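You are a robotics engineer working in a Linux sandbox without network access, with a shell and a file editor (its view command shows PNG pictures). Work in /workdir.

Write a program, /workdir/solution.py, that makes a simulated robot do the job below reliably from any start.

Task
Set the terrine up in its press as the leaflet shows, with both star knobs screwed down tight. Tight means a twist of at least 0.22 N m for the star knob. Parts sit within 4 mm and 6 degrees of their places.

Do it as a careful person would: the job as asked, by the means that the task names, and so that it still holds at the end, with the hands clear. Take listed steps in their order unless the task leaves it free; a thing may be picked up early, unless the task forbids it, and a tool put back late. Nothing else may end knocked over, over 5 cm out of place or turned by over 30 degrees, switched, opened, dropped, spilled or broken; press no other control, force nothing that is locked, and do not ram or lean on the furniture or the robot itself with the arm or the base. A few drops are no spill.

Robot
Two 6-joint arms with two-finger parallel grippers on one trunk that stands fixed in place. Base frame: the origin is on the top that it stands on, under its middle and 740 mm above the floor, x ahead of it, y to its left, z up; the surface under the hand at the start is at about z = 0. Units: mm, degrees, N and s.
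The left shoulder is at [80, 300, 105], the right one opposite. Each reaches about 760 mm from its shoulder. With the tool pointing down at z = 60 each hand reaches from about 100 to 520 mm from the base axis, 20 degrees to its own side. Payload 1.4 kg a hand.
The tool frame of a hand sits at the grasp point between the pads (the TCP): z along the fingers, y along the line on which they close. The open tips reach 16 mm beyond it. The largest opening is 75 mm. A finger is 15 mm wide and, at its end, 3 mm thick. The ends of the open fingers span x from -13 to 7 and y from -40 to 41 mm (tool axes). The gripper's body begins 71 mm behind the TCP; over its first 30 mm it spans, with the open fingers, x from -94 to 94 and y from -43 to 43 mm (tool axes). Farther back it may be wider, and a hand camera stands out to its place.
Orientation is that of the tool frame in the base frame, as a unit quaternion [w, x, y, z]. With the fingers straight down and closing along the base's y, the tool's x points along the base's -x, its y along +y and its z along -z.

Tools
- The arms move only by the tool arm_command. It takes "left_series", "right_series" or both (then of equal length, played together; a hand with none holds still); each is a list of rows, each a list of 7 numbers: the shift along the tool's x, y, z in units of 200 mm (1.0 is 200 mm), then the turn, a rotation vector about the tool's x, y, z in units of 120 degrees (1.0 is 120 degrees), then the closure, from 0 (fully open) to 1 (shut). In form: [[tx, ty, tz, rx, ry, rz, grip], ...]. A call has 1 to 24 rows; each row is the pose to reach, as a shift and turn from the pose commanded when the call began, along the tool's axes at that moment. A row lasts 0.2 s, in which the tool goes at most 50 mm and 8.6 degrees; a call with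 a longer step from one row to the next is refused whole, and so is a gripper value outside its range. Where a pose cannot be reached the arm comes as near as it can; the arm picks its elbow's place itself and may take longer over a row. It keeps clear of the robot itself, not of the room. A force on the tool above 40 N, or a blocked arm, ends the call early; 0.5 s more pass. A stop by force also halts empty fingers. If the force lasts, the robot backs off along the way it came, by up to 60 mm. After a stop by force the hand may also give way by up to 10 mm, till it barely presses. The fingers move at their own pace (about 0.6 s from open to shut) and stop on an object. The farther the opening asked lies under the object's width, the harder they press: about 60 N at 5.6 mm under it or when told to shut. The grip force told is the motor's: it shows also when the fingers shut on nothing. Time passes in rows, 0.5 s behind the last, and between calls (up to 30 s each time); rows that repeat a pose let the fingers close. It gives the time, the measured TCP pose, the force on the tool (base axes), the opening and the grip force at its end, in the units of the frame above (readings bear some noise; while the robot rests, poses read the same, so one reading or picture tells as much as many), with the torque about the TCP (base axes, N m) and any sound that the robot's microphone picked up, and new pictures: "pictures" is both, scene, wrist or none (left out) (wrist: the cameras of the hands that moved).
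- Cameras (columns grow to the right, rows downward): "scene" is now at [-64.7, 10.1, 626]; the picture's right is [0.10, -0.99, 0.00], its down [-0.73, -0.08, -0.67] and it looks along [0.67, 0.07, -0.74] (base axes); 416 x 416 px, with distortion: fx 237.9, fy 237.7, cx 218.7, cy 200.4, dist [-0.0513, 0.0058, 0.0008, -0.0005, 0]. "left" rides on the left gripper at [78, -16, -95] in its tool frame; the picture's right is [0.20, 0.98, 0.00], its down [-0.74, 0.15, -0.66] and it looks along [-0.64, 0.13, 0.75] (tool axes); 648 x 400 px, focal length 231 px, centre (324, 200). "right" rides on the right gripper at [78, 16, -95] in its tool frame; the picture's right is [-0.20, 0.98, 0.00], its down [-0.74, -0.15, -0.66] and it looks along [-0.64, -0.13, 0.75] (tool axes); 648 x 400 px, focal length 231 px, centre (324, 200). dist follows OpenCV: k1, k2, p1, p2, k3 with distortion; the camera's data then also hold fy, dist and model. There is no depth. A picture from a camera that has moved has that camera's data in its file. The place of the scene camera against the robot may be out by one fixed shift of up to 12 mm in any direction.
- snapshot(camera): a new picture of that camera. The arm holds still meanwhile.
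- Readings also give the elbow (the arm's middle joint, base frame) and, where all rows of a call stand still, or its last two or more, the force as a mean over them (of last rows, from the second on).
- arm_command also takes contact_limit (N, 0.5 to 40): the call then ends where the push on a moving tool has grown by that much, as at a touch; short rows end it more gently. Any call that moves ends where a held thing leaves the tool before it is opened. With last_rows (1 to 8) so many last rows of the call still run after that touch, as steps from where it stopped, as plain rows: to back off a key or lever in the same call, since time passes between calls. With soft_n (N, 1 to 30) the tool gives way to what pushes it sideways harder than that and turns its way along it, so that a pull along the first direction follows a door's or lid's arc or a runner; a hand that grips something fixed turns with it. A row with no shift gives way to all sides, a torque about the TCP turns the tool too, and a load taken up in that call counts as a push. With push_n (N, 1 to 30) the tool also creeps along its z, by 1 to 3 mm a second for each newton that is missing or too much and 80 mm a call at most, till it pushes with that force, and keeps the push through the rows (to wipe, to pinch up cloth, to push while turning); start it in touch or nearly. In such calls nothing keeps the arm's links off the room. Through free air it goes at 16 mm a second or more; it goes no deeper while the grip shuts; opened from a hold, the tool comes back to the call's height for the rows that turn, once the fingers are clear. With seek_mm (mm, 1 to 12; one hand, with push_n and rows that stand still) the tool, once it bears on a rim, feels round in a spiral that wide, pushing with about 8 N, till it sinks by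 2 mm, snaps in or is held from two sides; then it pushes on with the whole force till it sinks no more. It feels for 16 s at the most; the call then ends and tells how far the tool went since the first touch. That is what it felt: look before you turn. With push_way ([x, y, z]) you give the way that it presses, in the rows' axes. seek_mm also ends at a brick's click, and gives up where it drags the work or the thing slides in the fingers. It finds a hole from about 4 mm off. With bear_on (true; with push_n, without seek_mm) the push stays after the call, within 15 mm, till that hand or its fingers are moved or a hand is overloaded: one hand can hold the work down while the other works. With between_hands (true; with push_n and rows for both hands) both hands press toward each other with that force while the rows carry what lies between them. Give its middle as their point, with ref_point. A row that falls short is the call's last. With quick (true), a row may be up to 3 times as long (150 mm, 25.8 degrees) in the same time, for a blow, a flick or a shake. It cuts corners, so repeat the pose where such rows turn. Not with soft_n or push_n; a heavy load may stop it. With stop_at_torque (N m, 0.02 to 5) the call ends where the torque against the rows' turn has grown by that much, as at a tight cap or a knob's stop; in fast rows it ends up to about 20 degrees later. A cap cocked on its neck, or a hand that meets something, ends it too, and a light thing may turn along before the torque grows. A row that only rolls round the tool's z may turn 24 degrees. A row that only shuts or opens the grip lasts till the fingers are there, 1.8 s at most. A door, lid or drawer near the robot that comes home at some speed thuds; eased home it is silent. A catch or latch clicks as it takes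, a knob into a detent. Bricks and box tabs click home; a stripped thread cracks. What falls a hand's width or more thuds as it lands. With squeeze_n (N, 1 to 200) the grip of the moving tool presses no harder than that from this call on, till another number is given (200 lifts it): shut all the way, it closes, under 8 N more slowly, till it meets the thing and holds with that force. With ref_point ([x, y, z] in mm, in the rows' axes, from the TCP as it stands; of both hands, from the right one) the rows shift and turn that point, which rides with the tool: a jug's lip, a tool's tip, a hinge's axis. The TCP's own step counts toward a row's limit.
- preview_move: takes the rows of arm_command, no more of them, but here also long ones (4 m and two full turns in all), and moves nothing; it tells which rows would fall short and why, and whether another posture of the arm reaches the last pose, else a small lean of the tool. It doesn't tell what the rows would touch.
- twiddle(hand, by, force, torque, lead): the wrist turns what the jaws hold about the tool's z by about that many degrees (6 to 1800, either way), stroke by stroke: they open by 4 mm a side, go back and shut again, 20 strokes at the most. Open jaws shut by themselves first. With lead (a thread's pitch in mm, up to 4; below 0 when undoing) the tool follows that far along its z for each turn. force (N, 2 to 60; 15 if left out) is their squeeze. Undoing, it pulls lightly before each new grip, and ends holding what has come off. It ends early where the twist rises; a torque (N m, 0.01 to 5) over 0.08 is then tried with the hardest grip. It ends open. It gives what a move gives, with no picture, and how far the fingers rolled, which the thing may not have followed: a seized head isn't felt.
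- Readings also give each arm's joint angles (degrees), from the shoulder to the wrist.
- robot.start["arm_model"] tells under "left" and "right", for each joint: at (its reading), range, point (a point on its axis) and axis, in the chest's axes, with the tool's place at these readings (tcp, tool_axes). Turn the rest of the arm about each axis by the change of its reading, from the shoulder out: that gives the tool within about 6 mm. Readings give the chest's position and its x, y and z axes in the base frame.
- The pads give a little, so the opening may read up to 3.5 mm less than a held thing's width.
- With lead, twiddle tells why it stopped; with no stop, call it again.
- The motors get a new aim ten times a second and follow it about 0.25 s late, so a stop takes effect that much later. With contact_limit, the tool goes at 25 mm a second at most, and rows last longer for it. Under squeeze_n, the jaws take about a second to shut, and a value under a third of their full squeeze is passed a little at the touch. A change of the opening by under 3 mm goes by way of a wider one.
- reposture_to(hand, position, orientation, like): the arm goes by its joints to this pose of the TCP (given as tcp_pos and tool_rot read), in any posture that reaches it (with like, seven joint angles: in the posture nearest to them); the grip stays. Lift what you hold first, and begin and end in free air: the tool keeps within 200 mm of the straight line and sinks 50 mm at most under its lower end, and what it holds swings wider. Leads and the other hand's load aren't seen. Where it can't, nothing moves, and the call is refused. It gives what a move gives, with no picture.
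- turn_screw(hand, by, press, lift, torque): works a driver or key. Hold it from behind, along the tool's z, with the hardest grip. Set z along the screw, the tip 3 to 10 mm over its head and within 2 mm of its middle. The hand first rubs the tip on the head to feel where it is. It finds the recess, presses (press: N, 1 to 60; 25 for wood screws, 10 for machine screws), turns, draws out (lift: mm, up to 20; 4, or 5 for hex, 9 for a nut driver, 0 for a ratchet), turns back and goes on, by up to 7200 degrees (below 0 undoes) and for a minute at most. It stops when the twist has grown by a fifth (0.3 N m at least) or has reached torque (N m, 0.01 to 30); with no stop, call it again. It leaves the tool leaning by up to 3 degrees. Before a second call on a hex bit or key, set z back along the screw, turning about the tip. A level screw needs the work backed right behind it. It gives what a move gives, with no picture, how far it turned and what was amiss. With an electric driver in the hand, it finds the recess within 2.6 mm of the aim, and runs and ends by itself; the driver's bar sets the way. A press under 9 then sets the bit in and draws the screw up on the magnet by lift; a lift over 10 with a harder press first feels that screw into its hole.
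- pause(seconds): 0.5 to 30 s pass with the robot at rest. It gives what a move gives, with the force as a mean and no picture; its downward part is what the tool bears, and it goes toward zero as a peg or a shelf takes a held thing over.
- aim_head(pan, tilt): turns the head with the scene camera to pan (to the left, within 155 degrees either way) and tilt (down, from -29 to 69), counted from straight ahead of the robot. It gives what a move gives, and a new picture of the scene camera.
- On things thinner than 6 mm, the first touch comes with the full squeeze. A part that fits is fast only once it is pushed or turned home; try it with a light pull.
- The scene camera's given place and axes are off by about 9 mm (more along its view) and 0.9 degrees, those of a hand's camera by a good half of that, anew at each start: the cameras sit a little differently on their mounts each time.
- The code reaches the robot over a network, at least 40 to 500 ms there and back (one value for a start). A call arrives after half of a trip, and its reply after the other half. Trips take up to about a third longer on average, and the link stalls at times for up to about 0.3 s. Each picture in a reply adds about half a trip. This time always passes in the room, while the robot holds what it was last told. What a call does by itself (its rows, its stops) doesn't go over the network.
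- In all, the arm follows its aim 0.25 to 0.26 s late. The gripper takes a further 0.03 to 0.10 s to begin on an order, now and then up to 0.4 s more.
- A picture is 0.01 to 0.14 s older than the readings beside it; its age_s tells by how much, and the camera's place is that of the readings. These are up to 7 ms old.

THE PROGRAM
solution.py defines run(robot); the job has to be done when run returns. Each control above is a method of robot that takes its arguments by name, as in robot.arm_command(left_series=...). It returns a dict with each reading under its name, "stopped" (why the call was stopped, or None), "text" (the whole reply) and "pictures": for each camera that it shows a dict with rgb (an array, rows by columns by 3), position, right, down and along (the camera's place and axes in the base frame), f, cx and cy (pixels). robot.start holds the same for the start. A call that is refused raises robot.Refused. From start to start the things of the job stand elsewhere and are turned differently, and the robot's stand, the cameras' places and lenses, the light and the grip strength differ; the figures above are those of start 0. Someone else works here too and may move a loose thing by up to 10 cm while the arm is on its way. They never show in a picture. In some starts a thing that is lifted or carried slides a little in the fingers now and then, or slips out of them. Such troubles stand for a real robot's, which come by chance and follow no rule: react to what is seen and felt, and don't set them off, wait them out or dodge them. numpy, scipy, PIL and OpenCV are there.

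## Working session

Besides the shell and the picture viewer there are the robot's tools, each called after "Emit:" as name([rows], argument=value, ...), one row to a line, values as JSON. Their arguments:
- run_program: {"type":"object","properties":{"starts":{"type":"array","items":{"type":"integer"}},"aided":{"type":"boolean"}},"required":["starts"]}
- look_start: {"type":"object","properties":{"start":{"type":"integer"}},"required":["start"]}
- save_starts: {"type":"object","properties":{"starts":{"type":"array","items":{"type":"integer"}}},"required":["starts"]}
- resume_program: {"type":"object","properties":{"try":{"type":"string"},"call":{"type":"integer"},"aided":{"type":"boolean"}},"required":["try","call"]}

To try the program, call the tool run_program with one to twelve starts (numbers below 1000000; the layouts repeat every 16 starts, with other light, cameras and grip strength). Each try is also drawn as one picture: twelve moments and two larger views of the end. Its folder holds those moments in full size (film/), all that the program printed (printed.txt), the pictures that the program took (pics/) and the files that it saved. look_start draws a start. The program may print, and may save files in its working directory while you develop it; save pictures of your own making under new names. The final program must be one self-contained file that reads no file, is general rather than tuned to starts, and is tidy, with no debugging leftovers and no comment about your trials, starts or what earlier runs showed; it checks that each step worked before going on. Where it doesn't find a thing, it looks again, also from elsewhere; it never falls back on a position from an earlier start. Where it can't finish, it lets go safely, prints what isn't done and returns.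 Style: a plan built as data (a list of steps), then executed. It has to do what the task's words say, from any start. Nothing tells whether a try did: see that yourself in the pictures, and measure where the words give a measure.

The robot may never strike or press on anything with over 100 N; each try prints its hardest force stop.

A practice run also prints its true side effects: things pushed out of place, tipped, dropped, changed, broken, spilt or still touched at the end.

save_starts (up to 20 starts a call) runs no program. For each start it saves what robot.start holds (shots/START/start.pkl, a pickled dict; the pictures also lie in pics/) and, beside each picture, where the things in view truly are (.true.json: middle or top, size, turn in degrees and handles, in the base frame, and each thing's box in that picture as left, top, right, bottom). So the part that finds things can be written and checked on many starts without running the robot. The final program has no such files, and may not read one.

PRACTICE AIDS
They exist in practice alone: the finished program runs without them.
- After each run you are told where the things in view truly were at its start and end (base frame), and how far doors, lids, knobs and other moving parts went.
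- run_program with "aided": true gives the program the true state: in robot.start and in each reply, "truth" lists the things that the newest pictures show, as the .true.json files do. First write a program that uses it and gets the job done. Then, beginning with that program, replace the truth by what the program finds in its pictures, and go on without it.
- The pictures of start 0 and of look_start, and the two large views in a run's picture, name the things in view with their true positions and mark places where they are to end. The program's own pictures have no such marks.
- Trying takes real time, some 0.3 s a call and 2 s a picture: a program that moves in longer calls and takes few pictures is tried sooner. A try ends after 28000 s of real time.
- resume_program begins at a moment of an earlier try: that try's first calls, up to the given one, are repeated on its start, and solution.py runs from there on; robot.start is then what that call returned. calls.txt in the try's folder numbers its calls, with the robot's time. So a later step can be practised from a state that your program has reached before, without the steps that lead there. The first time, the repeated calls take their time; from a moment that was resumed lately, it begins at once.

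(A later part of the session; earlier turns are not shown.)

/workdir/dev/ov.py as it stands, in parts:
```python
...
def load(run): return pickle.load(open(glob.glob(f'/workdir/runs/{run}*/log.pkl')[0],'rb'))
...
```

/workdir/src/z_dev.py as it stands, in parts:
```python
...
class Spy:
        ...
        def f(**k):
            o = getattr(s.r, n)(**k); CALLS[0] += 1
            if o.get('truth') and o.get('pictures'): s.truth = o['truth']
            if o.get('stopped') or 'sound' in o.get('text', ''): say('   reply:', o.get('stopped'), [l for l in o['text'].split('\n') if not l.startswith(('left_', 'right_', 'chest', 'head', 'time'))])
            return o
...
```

```bash
cd /workdir && grep -v "obs .* press" runs/014_start14/say.txt | cut -c1-190 | head -150
```

```text
[10]    obs left fingers* OK s0.94 l840 [-0.9  1.5  0.9  0.3 -0.2 -0.3] m1 at [309.7 211.7 131.7] true None 0.1s
[18] Step(kind='tray', base='press', x=0, height=10.5, entry=10) 15.39 ('left', (0, -41.25, 5.5, 0), array([  0., -12.,   0.]))
[20]    obs left tray OK s0.90 l1018 [-0.2  2.2  1.4  0.  -0.1  0.4] m2 at [233.6 289.2  10.1] true ([235.0, 288.0, 10.0], 43.0, 0) 0.1s
[22]    obs left tray OK s0.82 l1185 [ 0.2  0.3  0.5 -0.2  0.   0.2] m1 at [233.2 289.6  10.2] true ([235.0, 288.0, 10.0], 43.0, 0) 0.1s
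[27]    obs left tray* OK s0.75 l1223 [-0.3 -0.4  0.4 -1.  -0.   0.3] m2 at [231.5 291.8  34.9] true ([233.0, 291.0, 34.0], 43.0, 0) 0.1s
[29]    obs left tray* OK s0.79 l1228 [ 0.  -0.4  0.4 -0.4 -0.1 -0.1] m1 at [314.6 100.   42. ] true ([316.0, 101.0, 41.0], -4.0, 1) 0.1s
[31]    obs left tray* OK s0.80 l1229 [ 0.  -0.4  0.4 -0.3 -0.1 -0.1] m1 at [314.3 101.4  35.6] true ([316.0, 102.0, 35.0], -4.0, 1) 0.1s
[33]     ready [-0.2  0.5 13.  -0.1  0.2  0.1] [-0.1, 1.1, -1.6]
[34]     down 9 [-0.9 -0.1  7.8 -0.1  0.  -0.1] [0.5, 1.0, 1.4]
[35]     down 4 [-0.1  0.8  3.   0.1 -0.   0.3] [0.1, -0.4, 1.3]
[36]     down -1 [-0.9 -0.7  2.7 -0.1  0.   0.1] [-0.5, -0.8, 4.7]
[37]     down -6 [-0.1  0.1  2.2 -0.1 -0.1  0.2] [1.9, -1.8, 8.3]
[38]    obs left tray* OK s0.77 l1235 [-0.2 -0.5  0.6 -0.5 -0.1  0.2] m1 at [313.3 100.8  23.4] true ([315.0, 102.0, 22.0], -3.0, 2) 0.1s
[42]    obs left tray OK s0.85 l1017 [ 0.1  0.9 -2.8 -0.2 -0.   0.1] m2 at [313.2 100.9  21.7] true ([315.0, 102.0, 21.0], -3.0, 0) 0.1s
[42] Step(kind='mould', base='tray', x=0, height=3.5, entry=17) 22.98 ('left', (0, 0, 28, 0), array([ 0., -6.,  0.]))
[44]    obs left mould OK s0.77 l668 [-0.9  0.4  1.7 -0.1  0.   0.3] m1 at [490.3 342.8  30.1] true ([491.0, 343.0, 30.0], 61.0, 0) 0.1s
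[46]    obs left mould OK s0.75 l809 [ 2.3  0.8  1.2 -0.2 -0.2  0.1] m4 at [490.1 343.8  30.1] true ([491.0, 343.0, 30.0], 61.0, 0) 0.1s
[51]    obs left mould* OK s0.70 l818 [ 0.3 -0.1  0.7  0.1 -0.4 -0.2] m0 at [489.9 344.1  50.7] true ([491.0, 344.0, 49.0], 61.0, 1) 0.1s
[53]    obs left tray FAIL s0.42 l235 [-0.1  0.3 -0.5  0.1  0.   0. ] m0 at [313.3 100.8  21.6] true ([315.0, 102.0, 21.0], -3.0, 0) 0.0s
[53]    obs left mould* OK s0.72 l813 [ 0.1 -0.1 -0.2  0.  -0.1  0. ] m0 at [313.1 101.2  72.7] true ([315.0, 102.0, 72.0], -2.0, 0) 0.1s
[55]    obs left tray FAIL s0.37 l236 [-0.7  0.2 -0.3  0.   0.1 -0. ] m0 at [313.2 100.8  21.5] true ([315.0, 102.0, 21.0], -3.0, 0) 0.0s
[55]    obs left mould* OK s0.71 l814 [-0.  -0.1  0.1 -0.   0.   0. ] m0 at [312.5 100.1  67. ] true ([315.0, 101.0, 66.0], -3.0, 0) 0.1s
[56]     ready [-0.1 -0.4 20.8  0.1 -0.1  0. ] [-0.9, 1.0, -4.9]
[57]     down 16 [-0.2  1.2 12.5  0.1  0.1 -0.1] [0.3, -1.0, -4.5]
[58]     down 11 [-0.9 -0.3  9.1  0.1  0.  -0.2] [0.4, 0.1, -3.4]
[59]     down 6 [-0.2 -1.2  4.5 -0.4  0.2  0.1] [0.1, 0.6, -2.2]
[60]     down 1 [ 0.7 -0.6  0.4  0.  -0.2 -0.1] [0.2, -0.7, -1.9]
[61]     down -4 [ 0.8 -0.4  0.1 -0.1 -0.2  0.1] [3.8, -2.4, 3.3]
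[62]     down -9 [ 0.8 -0.2 -0.2 -0.2 -0.2  0.1] [2.3, -2.3, 6.9]
[63]    obs left tray OK s0.65 l441 [-0.6 -0.3 -0.6  0.3 -0.2 -0.4] m3 at [313.1 100.7  21.2] true ([314.0, 102.0, 21.0], -3.0, 0) 0.1s
[63]    obs left mould* OK s0.70 l816 [ 0.1  0.1 -0.2  0.2 -0.  -0.1] m0 at [314.4 100.2  45.3] true ([315.0, 101.0, 45.0], -3.0, 0) 0.1s
[67]    obs left tray OK s0.63 l447 [-0.4 -0.3  0.1 -0.   0.1  0.1] m1 at [313.1 100.7  21.2] true ([314.0, 102.0, 21.0], -3.0, 0) 0.0s
[67]    obs left mould OK s0.77 l744 [-1.  -0.6  1.   0.2  0.2  0.4] m1 at [314.1 100.2  46.4] true ([315.0, 101.0, 45.0], -3.0, 0) 0.1s
[67] Step(kind='plate', base='mould', x=0, height=48, entry=12) 15.27 ('left', (0, 0, 13, 0), array([  0., -24.,   0.]))
[69]    obs left plate OK s0.79 l886 [-0.7 -2.1 -0.5 -0.2 -0.4 -0.2] m3 at [373.6 -86.7  17.9] true ([375.0, -86.0, 18.0], -6.0, 0) 0.1s
[71]    obs left plate OK s0.75 l1035 [ 1.8  1.5  0.3 -0.1 -0.2  0.1] m3 at [374.3 -85.7  17.9] true ([375.0, -86.0, 18.0], -6.0, 0) 0.1s
[76]    obs left plate* OK s0.66 l931 [-0.2 -0.   0.1  0.1  0.4  0.1] m0 at [374.6 -85.4  41.2] true ([374.0, -86.0, 40.0], -7.0, 1) 0.1s
[78]    obs left mould OK s0.61 l311 [ 0.7 -0.4 -0.9 -0.1 -0.2 -0.2] m3 at [314.3 100.2  45.9] true ([315.0, 101.0, 45.0], -3.0, 0) 0.1s
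[78]    obs left plate* OK s0.64 l932 [ 0.  -0.2  0.3 -0.3 -0.2 -0.1] m1 at [313.5  99.  106. ] true ([313.0, 99.0, 106.0], -3.0, 1) 0.1s
[80]    obs left mould OK s0.80 l379 [ 0.5  0.2 -0.9 -0.2 -0.1  0. ] m3 at [314.4 100.3  45.5] true ([315.0, 101.0, 45.0], -3.0, 0) 0.1s
[80]    obs left plate* OK s0.66 l931 [-0.2  0.2 -0.4  0.   0.4  0.1] m0 at [313.8  99.9  98. ] true ([314.0, 100.0, 98.0], -3.0, 0) 0.1s
[80]     ready [-0.8 -0.3 16.5  0.   0.6 -0. ] [-0.2, -0.4, 0.8]
[81]     down 11 [-0.4 -0.   9.8  0.1 -0.2 -0. ] [2.0, -1.6, 0.5]
[82]     down 6 [-0.8  0.3  2.3  0.   0.4 -0.2] [-1.1, -0.2, -0.3]
[83]     down 1 [-0.3 -0.6  0.4  0.2 -0.  -0.1] [1.2, 1.0, 1.1]
[84]     down -4 [ 0.3  0.3 -3.3 -0.1 -0.2  0.1] [1.5, -1.3, 2.6]
[85]     down -9 [-0.2 -0.7 -4.1 -0.2 -0.  -0.3] [1.4, -2.1, 8.6]
[86]     down -14 [ 0.3 -0.4 -4.3 -0.3 -0.2 -0.3] [0.9, -2.1, 9.3]
[87]    obs left mould OK s0.79 l649 [ 0.   0.2 -0.4  0.2 -0.1  0.1] m1 at [314.4 100.3  45.3] true ([315.0, 101.0, 45.0], -3.0, 0) 0.1s
[87]    obs left plate* OK s0.68 l756 [-0.2  1.  -1.1  1.   1.2  0.4] m11 at [314.9 100.4  76.6] true ([315.0, 100.0, 78.0], -3.0, 0) 0.1s
[91]    obs left mould OK s0.83 l529 [-0.1 -0.3  0.5  0.1 -0.1  0.1] m2 at [314.4 100.2  45.5] true ([315.0, 101.0, 45.0], -3.0, 0) 0.0s
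[91]    obs left plate OK s0.72 l840 [ 1.1  0.1 -0.5  0.9 -0.3 -0. ] m1 at [315.3 100.   76.7] true ([315.0, 100.0, 78.0], -3.0, 0) 0.1s
[91] Step(kind='block', base='plate', x=-48.0, height=8.6, entry=8) 12.58 ('left', (0, 0, 14, 0), array([ 25.8,  -3.4, 163.1]))
[93]    obs left block OK s0.93 l148 [-1.3  3.2 -0.5  0.   0.  -0.1] m1 at [ 223.1 -136.2   20. ] true ([225.0, -134.0, 20.0], 114.0, 0) 0.1s
[95]    obs left block OK s0.86 l176 [-0.4 -0.2 -0.7 -0.  -0.   0. ] m0 at [ 223.4 -136.5   19.9] true ([225.0, -134.0, 20.0], 114.0, 0) 0.0s
[102]    obs left block* OK s0.87 l101 [-1.3 -0.9  1.2 -0.5  0.4  0.1] m2 at [ 224.1 -137.    44.9] true ([223.0, -135.0, 44.0], 115.0, 0) 0.0s
[104]    obs left plate OK s0.75 l317 [-0.2 -0.3  1.3 -0.3  0.2  0. ] m5 at [315.2 100.   77.6] true ([315.0, 100.0, 78.0], -3.0, 0) 0.0s
[104]    obs left block* OK s0.86 l101 [-0.2 -0.1 -0.2  0.1 -0.3  0. ] m0 at [267.5 101.9 104.1] true ([266.0, 104.0, 106.0], 119.0, 1) 0.0s
[105]    obs left plate OK s0.76 l313 [-0.1 -0.   0.2 -0.1  0.  -0. ] m0 at [315.1 100.   77.9] true ([315.0, 100.0, 78.0], -3.0, 0) 0.0s
[105]    obs left block* OK s0.87 l100 [-0.1 -0.  -0.1  0.1 -0.4 -0. ] m0 at [267.7 101.7 104.1] true ([266.0, 104.0, 106.0], 119.0, 1) 0.0s
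[106]     ready [ 0.5 -0.2 11.  -0.1  0.   0.2] [2.1, -1.0, 0.8]
[107]     down 7 [-0.4  1.7  6.2  0.3  0.1 -0.4] [1.5, -0.6, 1.1]
[108]     down 2 [-0.9 -0.8  1.4 -0.1  0.3  0. ] [-1.2, -0.9, 1.3]
[109]     down -3 [-0.9  0.2 -0.7 -0.1  0.2  0. ] [1.2, -0.2, 6.0]
[110]     down -8 [-0.7 -0.7 -1.  -0.2  0.7  0.2] [-0.4, -0.4, 7.3]
[111]    obs left plate OK s0.79 l284 [-0.4  0.1  0.1 -0.2 -0.3  0. ] m3 at [315.  100.1  78. ] true ([315.0, 100.0, 78.0], -3.0, 0) 0.0s
[111]    obs left block* OK s0.99 l29 [-0.  -0.   0.1 -0.   0.1  0. ] m0 at [268.4 101.4  87.8] true ([266.0, 103.0, 90.0], 119.0, 1) 0.0s
[115]    obs left plate OK s0.78 l288 [-0.1  0.   0.2 -0.  -0.  -0. ] m0 at [315.  100.1  78. ] true ([315.0, 100.0, 78.0], -3.0, 0) 0.0s
[115]    obs left block OK s0.89 l103 [ 0.6  0.1 -1.1 -0.3  0.1 -0. ] m0 at [268.3 100.9  87.7] true ([266.0, 103.0, 90.0], 119.0, 0) 0.0s
[115] Step(kind='block', base='plate', x=48.0, height=8.6, entry=8) 15.07 ('left', (0, 0, 14, 0), array([  0., -36.,   0.]))
[117]    obs left block OK s0.90 l165 [ 4.5 -2.2 -0.5  0.  -0.  -0. ] m1 at [ 395.4 -181.5   20. ] true ([394.0, -177.0, 20.0], -48.0, 0) 0.1s
[119]    obs left block OK s0.92 l191 [ 0.8 -0.1  0.4 -0.  -0.1  0. ] m0 at [ 395.8 -181.8   20. ] true ([394.0, -177.0, 20.0], -48.0, 0) 0.1s
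[125]    obs left block* OK s0.93 l105 [-1.1  0.3  2.6  0.2 -0.4  0.1] m2 at [ 393.9 -178.7   41.6] true ([392.0, -177.0, 39.0], -48.0, 1) 0.0s
[127]    obs left plate OK s0.73 l314 [ 0.  -0.4  0.3 -0.2  0.   0. ] m2 at [315.  100.1  78.1] true ([315.0, 100.0, 78.0], -3.0, 0) 0.0s
[127]    obs left block* OK s0.80 l105 [-0.6 -0.1  0.1 -0.2  1.1 -0. ] m0 at [362.1  96.8 107. ] true ([360.0, 98.0, 107.0], -48.0, 1) 0.0s
[129]    obs left plate OK s0.73 l345 [ 0.1 -0.5 -0.1 -0.5 -0.  -0. ] m4 at [315.1 100.1  78. ] true ([315.0, 100.0, 78.0], -3.0, 0) 0.0s
[129]    obs left block* OK s0.90 l107 [-0.9 -0.   0.1 -0.1  0.3 -0. ] m0 at [362.   97.9 102.1] true ([360.0, 99.0, 102.0], -48.0, 1) 0.0s
[130]     ready [-0.6  0.1 11.4  0.3  0.1 -0. ] [2.1, -1.3, 1.7]
[131]     down 7 [-0.3  0.2  6.3 -0.1 -0.   0. ] [0.5, -0.4, 2.6]
[132]     down 2 [ 0.1 -0.6  1.2 -0.  -0.  -0.1] [0.6, 0.6, 1.9]
[133]     down -3 [ 1.7  1.1  1.1  0.2 -0.4  0.2] [-0.8, 0.7, 3.8]
[134]     down -8 [ 2.3  0.8  1.1  0.2 -0.9 -0.1] [-0.1, 0.6, 7.5]
[135]    obs left plate OK s0.77 l357 [ 0.7 -0.3 -0.1  0.1  0.   0.1] m3 at [315.1 100.   77.9] true ([316.0, 100.0, 78.0], -3.0, 0) 0.1s
[135]    obs left block* OK s0.93 l33 [-0.3  0.1  0.3  0.   0.   0. ] m0 at [364.8  97.1  90.4] true ([364.0, 97.0, 90.0], -48.0, 3) 0.0s
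[139]    obs left plate OK s0.80 l235 [ 0.3 -0.3  0.3  0.  -0.1 -0. ] m2 at [315.2 100.   78. ] true ([316.0, 100.0, 78.0], -3.0, 0) 0.0s
[139]    obs left block OK s0.93 l123 [-0.6  0.3 -1.8 -0.1 -0.3  0. ] m1 at [364.9  96.4  89.3] true ([365.0, 96.0, 90.0], -48.0, 0) 0.0s
[139] Step(kind='bar', base='press', x=0, height=111, entry=23) 18.15 ('left', (0, 0, 1, 0), array([  0., -24.,   0.]))
[141]    obs left bar OK s0.97 l449 [ 3.8 -3.1  0.9  0.  -0.3  0.3] m1 at [ 164.3 -193.6    6. ] true ([167.0, -191.0, 6.0], -92.0, 0) 0.1s
[143]    obs left bar OK s0.95 l511 [ 0.5  0.1  0.4  0.  -0.2  0.1] m0 at [ 164.3 -193.5    6. ] true ([167.0, -191.0, 6.0], -92.0, 0) 0.1s
[149]    obs left bar* OK s0.91 l440 [-0.3 -0.2 -0.9 -0.   0.5  0.1] m0 at [ 164.3 -194.4   28.4] true ([166.0, -190.0, 25.0], -92.0, 0) 0.0s
[151]    obs left bar* OK s0.83 l441 [-0.1  0.  -0.   0.  -0.   0. ] m0 at [313.4  99.9 150.9] true ([310.0, 100.0, 151.0], -4.0, 1) 0.0s
[153]    obs left bar* OK s0.84 l442 [-0.2 -0.1 -0.   0.  -0.  -0. ] m0 at [313.  102.5 145.1] true ([310.0, 103.0, 145.0], -4.0, 1) 0.0s
[153]     ready [-0.6  0.2 28.1  0.4  0.  -0.2] [2.0, -2.1, -1.1]
[154]     down 22 [-0.4 -0.6 24.5 -0.4 -0.2 -0. ] [2.4, -2.3, 0.4]
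[155]     down 17 [-0.1 -0.1 22.4 -0.4 -0.2  0. ] [0.1, -1.7, 6.2]
[156]     down 12 [-0.2 -0.6 22.2 -0.8 -0.7 -0.1] [0.5, 0.0, 8.6]
[157]    obs left bar* OK s0.82 l439 [-0.9 -0.1  0.1  0.1  1.3  0. ] m1 at [312.9 101.9 139.6] true ([310.0, 103.0, 140.0], -4.0, 1) 0.0s
[159]     wiggle [ 2.3 -1.  11.7 -0.1 -0.5  0.2] [1.1, -1.1, -1.1]
[160]     down 7 [ 2.2 -0.2  7.3 -0.1 -0.6 -0. ] [0.4, -0.7, -1.6]
[161]     down 2 [ 1.2 -1.2  1.7 -0.1 -0.5 -0.1] [1.4, 0.1, -1.1]
[162]     down -3 [ 2.2 -0.5 -0.6 -0.2 -0.6  0.2] [-0.3, -0.5, 2.6]
[163]     down -8 [ 1.8 -1.4 -1.6 -0.3 -0.8 -0.2] [1.1, 0.0, 6.6]
[164]    obs left bar* OK s0.83 l421 [-0.7 -0.   0.5  0.   1.3  0.1] m1 at [314.8 101.5 115.9] true ([313.0, 102.0, 116.0], -3.0, 0) 0.0s
[168]    obs left bar OK s0.85 l444 [-0.2 -0.3  0.5  0.   0.4 -0.1] m0 at [314.6 101.3 116.8] true ([313.0, 102.0, 116.0], -3.0, 0) 0.0s
[168] Step(kind='knob', base='press', x=-118.5, height=131, entry=3) 16.37 ('left', (2, 0, 6, 270), array([ -32.8,  -16.7, -122.6]))
[170]    obs left knob OK s0.72 l174 [-2.2  6.9 -1.1 -0.1 -0.1  0.1] m3 at [ 235.6 -241.9   12. ] true ([237.0, -235.0, 12.0], 145.0, 0) 0.1s
[172]    obs left knob OK s0.74 l191 [-0.9  0.9  0.   0.  -0.  -0.2] m1 at [ 235.8 -243.1   12. ] true ([237.0, -235.0, 12.0], 145.0, 0) 0.0s
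[178]    obs left knob* OK s0.57 l168 [-0.1 -2.1  2.3 -0.9 -0.4  0.3] m8 at [ 236.9 -238.9   35.7] true ([238.0, -233.0, 34.0], 144.0, 1) 0.0s
[180]    obs left knob* OK s0.65 l174 [ 0.1 -1.   0.2 -0.4 -0.6 -0. ] m2 at [194.4 110.  157.1] true ([191.0, 113.0, 157.0], -154.0, 2) 0.0s
[182]    obs left knob* OK s0.70 l174 [-0.4 -0.  -0.1  0.3 -0.  -0.1] m1 at [194.5 109.9 151.1] true ([191.0, 112.0, 151.0], -154.0, 2) 0.0s
[186]     ready [ 0.3 -0.6  6.1 -0.4 -0.3 -0. ] [-0.7, 0.3, -0.1]
[187]     down 5 [ 0.4 -0.6  4.2  0.1  0.2 -0. ] [1.5, -0.7, 1.2]
[188]     down 0 [-0.5 -0.5  2.5 -0.   0.1 -0.3] [-0.9, -1.1, 4.7]
[189]     down -5 [ 0.1 -0.1  2.3  0.7  0.1 -0.2] [0.1, -0.3, 6.0]
[190]    obs left knob* OK s0.71 l175 [-0.6  0.3 -0.2  0.4  0.2 -0.1] m1 at [195.4 109.2 145.6] true ([191.0, 111.0, 145.0], -155.0, 3) 0.0s
[190]     start [-3.2  1.5 21.8] yaw 65.5 w 40.8 [0.1, -0.3, 6.0] [0.1, 0.05, 0.0]
[191]     first [ 0.3  0.4 17.7] yaw -24.9 w 40.8 [-2.6, -0.3, -2.9] [0.03, -0.09, 0.01]
[193]    obs left knob OK s0.64 l195 [-1.4  1.5 -1.2 -0.4 -0.5 -1. ] m2 at [193.4 104.3 140.5] true ([196.0, 110.0, 141.0], 115.0, 0) 0.0s
[195]     grip 0 [-3.5  2.  21. ] yaw 65.7 w 39.3 [1.0, 2.3, 0.2] [-0.15, 0.01, -0.1]
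[196]     turn 0 [ 0.7  4.7 20.2] yaw -6.2 w 39.3 [-0.5, 0.0, -0.3] [-0.07, 0.02, 0.12]
[198] [{'name': 'terrine press', 'centre': [313.0, 103.0, 67.0], 'size': [270.0, 116.0, 134.0], 'yaw': -3.0, 'tilt': 0, 'foot_top_z': [0.0, 134.0]}, {'name': 'bridge bar', 'centre': [313.0, 
[200]     grip 1 [-3.2  2.4 19.7] yaw 65.7 w 39.3 [-0.2, 3.0, 0.0] [-0.3, -0.03, -0.05]
[201]     turn 1 [ 0.6  4.8 19.3] yaw -6.1 w 39.3 [-1.6, 1.2, 0.2] [-0.05, -0.01, 0.11]
[204]     grip 2 [-3.8  2.  18.8] yaw 65.7 w 39.3 [2.0, 2.1, 0.2] [-0.18, 0.09, -0.09]
[205]     turn 2 [ 0.9  5.2 18.4] yaw -6.2 w 39.3 [-2.7, 0.7, -0.1] [-0.01, -0.13, 0.04]
[208]     grip 3 [-3.4  2.2 20.1] yaw 65.8 w 39.3 [0.0, 1.1, -0.2] [-0.16, -0.06, 0.0]
[209]     turn 3 [ 0.4  4.6 19.3] yaw -6.3 w 39.3 [-2.1, 2.7, -0.7] [-0.43, -0.11, 0.09]
[212]     grip 4 [-3.6  2.7 19.2] yaw 65.6 w 39.3 [-0.2, 1.3, 0.0] [-0.11, -0.06, 0.0]
[213]     turn 4 [ 0.2  4.9 18.7] yaw -6.3 w 39.3 [0.0, 0.2, -0.6] [-0.31, -0.03, 0.03]
[215] [{'name': 'terrine press', 'centre': [313.0, 103.0, 67.0], 'size': [270.0, 116.0, 134.0], 'yaw': -3.0, 'tilt': 0, 'foot_top_z': [0.0, 134.0]}, {'name': 'bridge bar', 'centre': [313.0, 
[217]     grip 5 [-4.3  2.7 18.7] yaw 65.7 w 39.3 [1.3, 1.6, -0.4] [-0.13, 0.07, 0.02]
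[218]     turn 5 [ 0.6  5.8 18.1] yaw -6.1 w 39.3 [-1.4, 0.3, 0.2] [-0.02, -0.01, 0.09]
[221]     grip 6 [-4.1  2.9 18.2] yaw 65.6 w 39.3 [0.6, 2.3, 0.0] [-0.1, -0.03, 0.01]
[222]     turn 6 [ 0.6  5.6 18. ] yaw -5.8 w 39.3 [-1.5, 1.1, -0.3] [-0.05, 0.22, 0.1]
[225]     grip 7 [-4.5  2.4 18.8] yaw 65.6 w 39.3 [0.7, 1.9, 0.2] [-0.12, -0.04, -0.06]
[226]     turn 7 [ 0.3  5.1 18.3] yaw -6.0 w 39.3 [-0.5, 0.0, -0.4] [0.02, 0.14, 0.08]
[229]     grip 8 [-4.1  2.3 18.2] yaw 65.7 w 39.3 [-0.3, 2.1, 1.1] [-0.12, 0.05, 0.03]
[230]     turn 8 [ 0.6  5.5 17.6] yaw -6.1 w 39.3 [-1.0, 1.2, 0.0] [-0.06, 0.1, 0.09]
[232] [{'name': 'terrine press', 'centre': [313.0, 103.0, 67.0], 'size': [270.0, 116.0, 134.0], 'yaw': -3.0, 'tilt': 0, 'foot_top_z': [0.0, 134.0]}, {'name': 'bridge bar', 'centre': [313.0, 
[234]     grip 9 [-4.3  2.8 17.9] yaw 65.7 w 39.3 [0.3, 2.1, 0.6] [-0.11, -0.06, -0.01]
[235]     turn 9 [ 0.6  5.9 17.5] yaw -6.6 w 39.3 [-2.9, 2.1, 0.1] [-0.43, -0.45, 0.11]
[238]     grip 10 [-4.3  2.6 17.8] yaw 65.8 w 39.3 [0.8, 1.5, 0.0] [-0.14, 0.01, -0.01]
[239]     turn 10 [ 0.9  6.  17.3] yaw -6.2 w 39.3 [-3.0, 0.8, 0.0] [-0.1, -0.41, 0.09]
[242]     grip 11 [-4.2  2.4 18.1] yaw 65.9 w 39.3 [0.9, 1.6, 0.8] [-0.15, 0.16, -0.02]
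[243]     turn 11 [ 0.3  5.  17.4] yaw -6.0 w 39.3 [-2.4, 2.5, 0.4] [-0.3, -0.06, 0.09]
[246]     grip 12 [-4.8  2.5 17.9] yaw 65.5 w 39.3 [0.9, 1.1, 0.0] [-0.05, 0.01, 0.01]
[247]     turn 12 [ 0.6  5.9 17.3] yaw -5.4 w 39.3 [-3.0, 0.1, 0.5] [0.03, 0.03, 0.1]
[249] [{'name': 'terrine press', 'centre': [313.0, 103.0, 67.0], 'size': [270.0, 116.0, 134.0], 'yaw': -3.0, 'tilt': 0, 'foot_top_z': [0.0, 134.0]}, {'name': 'bridge bar', 'centre': [313.0, 
[251]     grip 13 [-4.1  2.7 17.3] yaw 65.6 w 39.5 [0.4, 1.6, 0.5] [-0.01, 0.0, 0.03]
[252]     turn 13 [ 0.7  6.  16.8] yaw -5.4 w 39.5 [-0.6, 0.4, 0.4] [0.27, 0.38, 0.06]
```

```bash
cd /workdir && ls runs/003_start0/pics | tr '\n' ' ' | sed 's/[0-9]*_[a-z]*.json//g'; python3 - <<'E'
import cv2,glob,numpy as np
fs=sorted(glob.glob('runs/003_start0/pics/*_left.png')+glob.glob('runs/003_start0/pics/*_right.png'))
print(len(fs))
ims=[cv2.putText(cv2.resize(cv2.imread(f),(324,200)),f[-13:-4],(3,14),0,0.5,(0,255,255),1) for f in fs[:20]]
while len(ims)%4: ims.append(ims[0]*0)
cv2.imwrite('v/a.png',np.vstack([np.hstack(ims[i:i+4]) for i in range(0,len(ims),4)]))
E
tail -30 runs/014_start14/printed.txt | cut -c1-400
```

```text
 000_left.png  000_right.png  000_scene.png  007_scene.png  008_scene.png  009_scene.png  013_left.png  015_left.png  018_left.png  020_left.png  022_left.png  025_left.png  027_left.png  029_left.png  032_left.png  034_left.png  037_left.png  039_left.png  044_left.png  049_left.png  054_left.png  059_left.png  063_left.png  068_left.png  072_left.png  077_left.png  082_right.png  085_right.png  087_right.png  090_right.png  092_right.png  094_right.png  097_right.png  099_right.png  101_right.png  104_right.png  106_right.png  111_right.png  116_right.png  121_right.png  126_right.png  130_right.png  134_right.png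  139_right.png  143_right.png  148_right.png  152_right.png 43
[386] real 1207 cpu 13
Traceback (most recent call last):
  File "solution.py", line 1221, in run
    try: Job(Spy(robot)).run()
         ~~~~~~~~~~~~~~~~~~~^^
  File "solution.py", line 1162, in run
    self.do(step)
    ~~~~~~~^^^^^^
  File "solution.py", line 1144, in do
    self.screw(thing, step)
    ~~~~~~~~~~^^^^^^^^^^^^^
  File "solution.py", line 1233, in screw
    rep('start'); arc(t0, 0, -90, -4); rep('first')
                  ~~~^^^^^^^^^^^^^^^^
  File "solution.py", line 1231, in arc
    arm.follow(path, 40)
    ~~~~~~~~~~^^^^^^^^^^
  File "solution.py", line 615, in follow
    self.command(aims[1:-1] + [aims[-1] + (aims[-2] - aims[-1]) * rest for rest in (0.45, 0.15, 0.03, 0)], **options)
    ~~~~~~~~~~~~^^^^^^^^^^^^^^^^^^^^^^^^^^^^^^^^^^^^^^^^^^^^^^^^^^^^^^^^^^^^^^^^^^^^^^^^^^^^^^^^^^^^^^^^^^^^^^^^^^^^^
  File "solution.py", line 1187, in cmd
    try: _cmd(s, aims, **k)
         ~~~~^^^^^^^^^^^^^^
  File "solution.py", line 596, in command
    raise Trouble(f"the {self.name} arm stopped: {reply['stopped'] or 'out of reach'}")
<run_path>.Trouble: the left arm stopped: stopped in row 13 (left hand): the held thing left the tool; the commanded pose is now the measured one
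```

View /workdir/v/a.png

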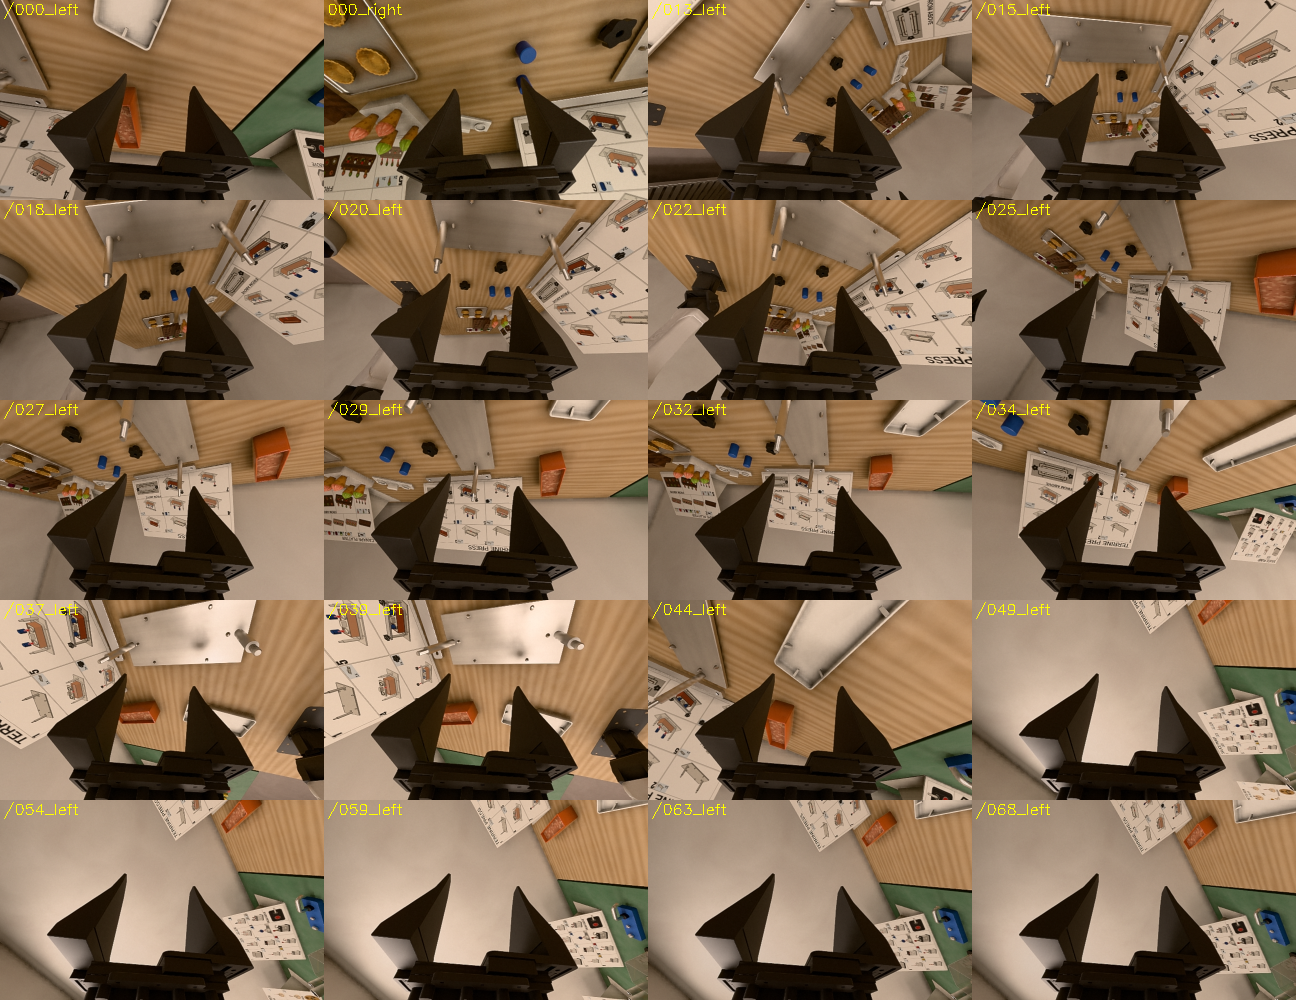

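```bash
cd /workdir && python3 - <<'E'
import cv2,glob,numpy as np
ims=[]
for f,box in (('runs/003_start0/pics/008_scene.png',None),('runs/003_start0/pics/034_left.png',None)):
    im=cv2.imread(f); print(im.shape)
a=cv2.imread('start0/pics/000_scene.png')
import pickle
s=pickle.load(open('shots/9/start.pkl','rb'))['pictures']['scene']['rgb'][...,::-1]
b=cv2.imread('runs/003_start0/pics/034_left.png')[90:310,80:340][::-1,::-1]
c=cv2.imread('runs/003_start0/pics/018_left.png')[20:320,400:648][::-1,::-1]
d=cv2.imread('runs/003_start0/pics/015_left.png')[20:320,400:648][::-1,::-1]
o=[cv2.resize(x,(int(x.shape[1]*700/x.shape[0]),700),interpolation=cv2.INTER_CUBIC) for x in (b,c)]
cv2.imwrite('v/a.png',np.hstack(o))
E
```

```text
(416, 416, 3)
(400, 648, 3)
```

View /workdir/v/a.png

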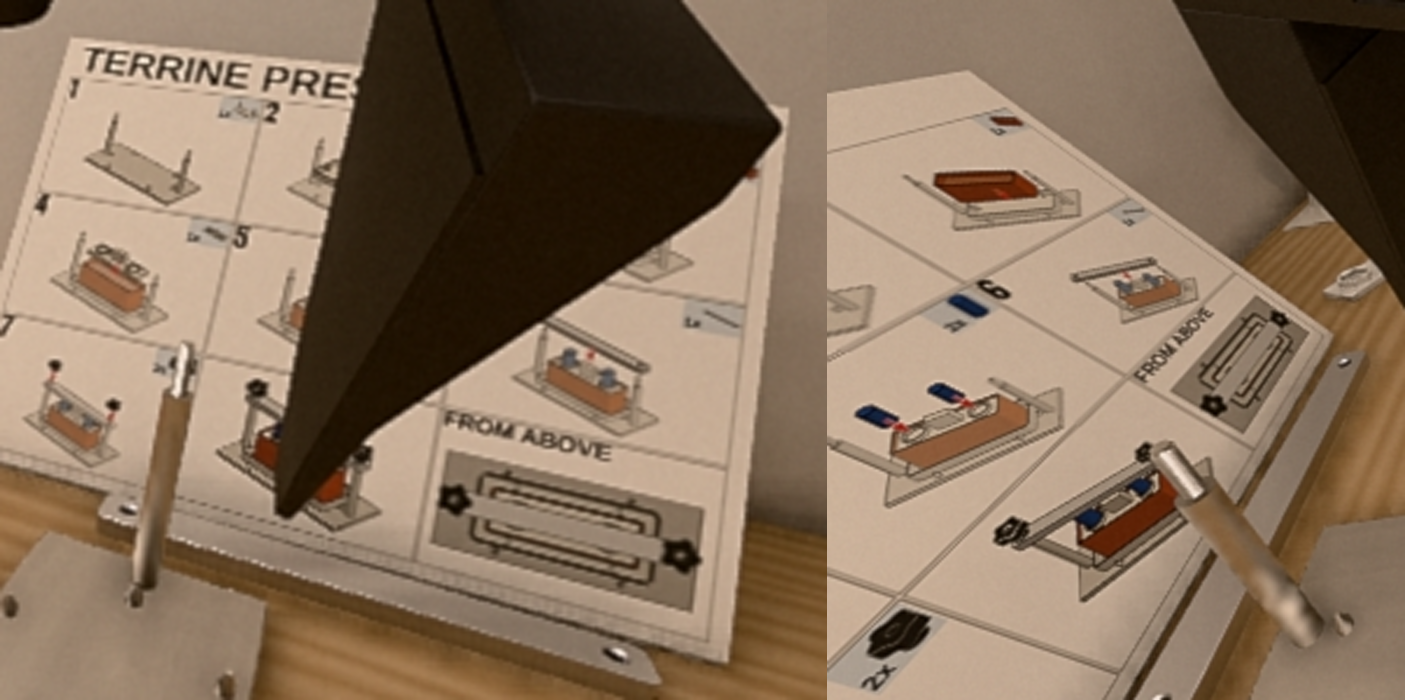

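```bash
cd /workdir && grep -v "obs .* press" runs/014_start14/say.txt | cut -c1-170 | tail -32; cat src/y_test.py; tail -5 runs/014_start14/calls.txt | cut -c1-300; python3 - <<'E'
import pickle
s=pickle.load(open('/workdir/shots/0/start.pkl','rb'));print(s.keys());print(s['text'][-900:])
E
```

```text
[336]     grip 33 [-2.5  8.2 12.2] yaw 66.5 w 40.0 [0.1, 1.1, 0.1] [0.21, -0.27, 0.19]
[337]     turn 33 [ 0.3  7.8 11.5] yaw -1.7 w 39.0 [-4.9, 0.6, 0.1] [-0.22, -0.49, 1.1]
[340]     grip 34 [-3.3  8.8 11.5] yaw 66.2 w 40.0 [0.6, 1.1, 0.3] [-0.04, -0.09, 0.12]
[341]     turn 34 [-0.   7.9 11.2] yaw -2.1 w 39.0 [-4.7, 0.1, -0.2] [-0.13, -0.4, 0.95]
[344]     grip 35 [-3.   9.  11.6] yaw 66.3 w 40.0 [2.3, 2.5, -0.1] [-0.24, 0.25, -0.08]
[345]     turn 35 [ 0.3 12.5  9.8] yaw -1.9 w 39.3 [-5.2, 0.4, 0.5] [0.24, -0.51, 0.87]
[348]     grip 36 [-3.3  9.  10.6] yaw 66.5 w 39.8 [0.8, 3.3, 0.4] [-0.27, 0.11, 0.05]
[349]     turn 36 [ 0.6 14.9  9.4] yaw -1.2 w 39.3 [-4.1, 1.0, -0.4] [0.14, -0.34, 0.94]
[351] [{'name': 'terrine press', 'centre': [314.0, 110.0, 67.0], 'size': [270.0, 116.0, 134.0], 'yaw': -8.0, 'tilt': 0, 'foot_top_z': [0.0, 134.0]}, {'name': 'bridge bar'
[353]     grip 37 [10.5 10.8 15.8] yaw 67.6 w 38.0 [5.6, 3.3, 2.4] [0.18, 0.23, -0.28]
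[354]    reply: stopped in row 7 (left hand): the held thing left the tool; the commanded pose is now the measured one ["left joints allow a turn about the tool's z of: [
[354] TROUBLE the left arm stopped: stopped in row 7 (left hand): the held thing left the tool; the commanded pose is now the measured one
[354] Step(kind='knob', base='press', x=-118.5, height=131, entry=3) 14.76 ('left', (2, 0, 6, 270), array([ 42.1,  -6.7, 156.9]))
[356]    obs left knob FAIL s0.19 l189 [12.2  1.6 -3.   0.  -0.5  2.7] m14 at [193.4 104.3 140.5] true ([197.0, 126.0, 134.0], 16.0, 0) 0.1s
[358] TROUBLE the knob has been moved
[358] Step(kind='knob', base='press', x=-118.5, height=131, entry=3) 15.23 ('left', (2, 0, 6, 270), array([ 23.5, -23.5,  87.8]))
[360]    obs left knob OK s0.54 l173 [-0.3 -0.7 -1.3  0.3  0.1  2.3] m1 at [197.4 124.6 133.8] true ([197.0, 126.0, 134.0], 16.0, 0) 0.1s
[362]    obs left knob OK s0.53 l185 [-0.1 -0.5 -0.1  0.   0.1 -0.8] m0 at [197.6 124.2 133.8] true ([197.0, 126.0, 134.0], 16.0, 0) 0.1s
[369]    obs left knob* OK s0.60 l168 [ 1.   0.2  1.1  0.7 -0.3  0.2] m3 at [196.8 129.4 135.5] true ([197.0, 130.0, 134.0], 15.0, 0) 0.1s
[371]    obs left knob* OK s0.44 l164 [ 0.3  0.6  0.1  0.5 -0.5 -0.2] m1 at [169.4 103.1 140.3] true ([170.0, 102.0, 137.0], 55.0, 1) 0.1s
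[374]    obs left knob* FAIL s0.42 l165 [ 0.1 -0.7 -0.5 -0.8  0.  -0.1] m0 at [177.2 100.3 144.5] true ([176.0, 99.0, 142.0], 57.0, 2) 0.0s
[379]     ready [ 6.4  1.3  3.6  0.9 -0.8  2. ] [-4.6, -3.7, -12.3]
[380]     down 5 [ 6.7 11.6 -5.5  3.1 -1.9  0.7] [-1.5, -3.7, -0.5]
[381]     down 0 [ 7.  11.2 -5.7  2.4 -1.4  0.6] [-4.7, -4.0, 2.4]
[382]     down -5 [ 6.8 11.1 -5.9  1.9 -1.   0.4] [-3.3, -3.0, 6.1]
[383]     down -10 [ 6.7 11.  -6.   1.6 -0.9  0.5] [-7.3, -1.1, 10.0]
[384]     down -15 [ 6.6 10.9 -6.3  1.  -0.4  0.4] [-9.1, -1.9, 15.5]
[385]    obs left knob* OK s0.46 l161 [ 0.2  0.2 -1.7  2.6 -0.2 -0.1] m2 at [187.6 118.7 135. ] true ([189.0, 118.0, 134.0], 55.0, 0) 0.1s
[385]     start [-13.1  11.2  16.6] yaw 75.4 w 39.0 [-9.1, -1.9, 15.5] [1.2, -0.6, 0.7]
[386]    reply: stopped in row 13 (left hand): the held thing left the tool; the commanded pose is now the measured one ["left joints allow a turn about the tool's z of: 
[386] TROUBLE the left arm stopped: stopped in row 13 (left hand): the held thing left the tool; the commanded pose is now the measured one
[386] real 1207 cpu 13
def screw(s, thing, step):
    arm = thing.hand; axis = s.seat(step); h = arm.name
    def rep(tag):
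        t = arm.tool(); say('   ', tag, (inv(axis) @ t)[:3, 3], 'yaw %.1f' % yaw_of(inv(axis) @ t @ turn(Z, 90)), 'w', arm.width, arm.reply[h + '_wrist_force'], arm.reply[h + '_wrist_torque'])
    def arc(t0, a0, a1, dz):
        n = int(abs(a1 - a0) / 7) + 1
        path = arm.solve(axis @ shift(z=dz) @ turn(Z, np.linspace(a0, a1, n + 1)[1:]) @ t0)
        arm.follow(path, 40)
    t0 = inv(axis) @ arm.tool(); t0[:2, 3] = (inv(thing.pose))[:3, 3] @ (inv(axis) @ thing.place())[:2, :3].T
    rep('start'); arc(t0, 0, -90, -4); rep('first')
    arm.load = None; pose = thing.place(); s.belief.assume(thing, upright(pose, pose[2, 3]), (1.5, 1.5, 2, 2, 2, 5))
    arm.grip(58); s.look(arm, thing)
    for k in range(60):
        z = -0.25 * k * 0.9
        arc(t0, -90 if k == 0 else -72, 0, z); arm.grip(0); rep('grip %d' % k); arc(t0, 0, -72, z - 1); rep('turn %d' % k); arm.grip(56)
        if k % 4 == 0:
            arm.snap(); say([t for t in s.robot.truth if t['name'] in ('star knob', 'terrine press', 'bridge bar')][:4])
    arm.glide(backed(arm.tool(), 45), 8)
    raise SystemExit
Job.screw = screw
382 771.4 s arm_command
383 774.0 s arm_command
384 776.7 s arm_command
385 776.9 s snapshot
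386 780.5 s arm_command
dict_keys(['stopped', 'text', 'time_s', 'left_tcp_pos', 'left_tool_rot', 'left_wrist_force', 'left_wrist_torque', 'left_gripper_width', 'left_gripper_force', 'left_joint angles', 'left_elbow', 'right_tcp_pos', 'right_tool_rot', 'right_wrist_force', 'right_wrist_torque', 'right_gripper_width', 'right_gripper_force', 'right_joint angles', 'right_elbow', 'chest position', 'chest axes', 'head pan, tilt', 'pictures', 'arm_model'])
time_s: 0.0
left_tcp_pos: [395.9, 295.1, 112.6]
left_tool_rot: [-0.01, -0.001, 1.0, -0.004]
left_wrist_force: [0.7, -0.5, -0.8]
left_wrist_torque: [-0.02, 0.01, -0.01]
left_gripper_width: 74.9
left_gripper_force: 0.1
left_joint angles: [0.6, 25.3, 0.0, 76.7, 79.2, 89.6, 0.7]
left_elbow: [193.1, 299.0, 344.0]
right_tcp_pos: [396.6, -295.2, 119.8]
right_tool_rot: [-0.017, 0.002, 1.0, 0.004]
right_wrist_force: [-0.1, -0.4, -0.8]
right_wrist_torque: [-0.01, -0.02, -0.01]
right_gripper_width: 74.9
right_gripper_force: 0.0
right_joint angles: [0.5, 26.3, 0.0, 73.7, 82.0, 89.5, 0.6]
right_elbow: [197.1, -299.2, 342.1]
chest position: [-0.1, 0.1, 105.0]
chest axes: [[1.0, 0.0, 0.0], [0.0, 1.0, 0.0], [0.0, 0.0, 1.0]]
head pan, tilt: [6.0, 47.6]
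```

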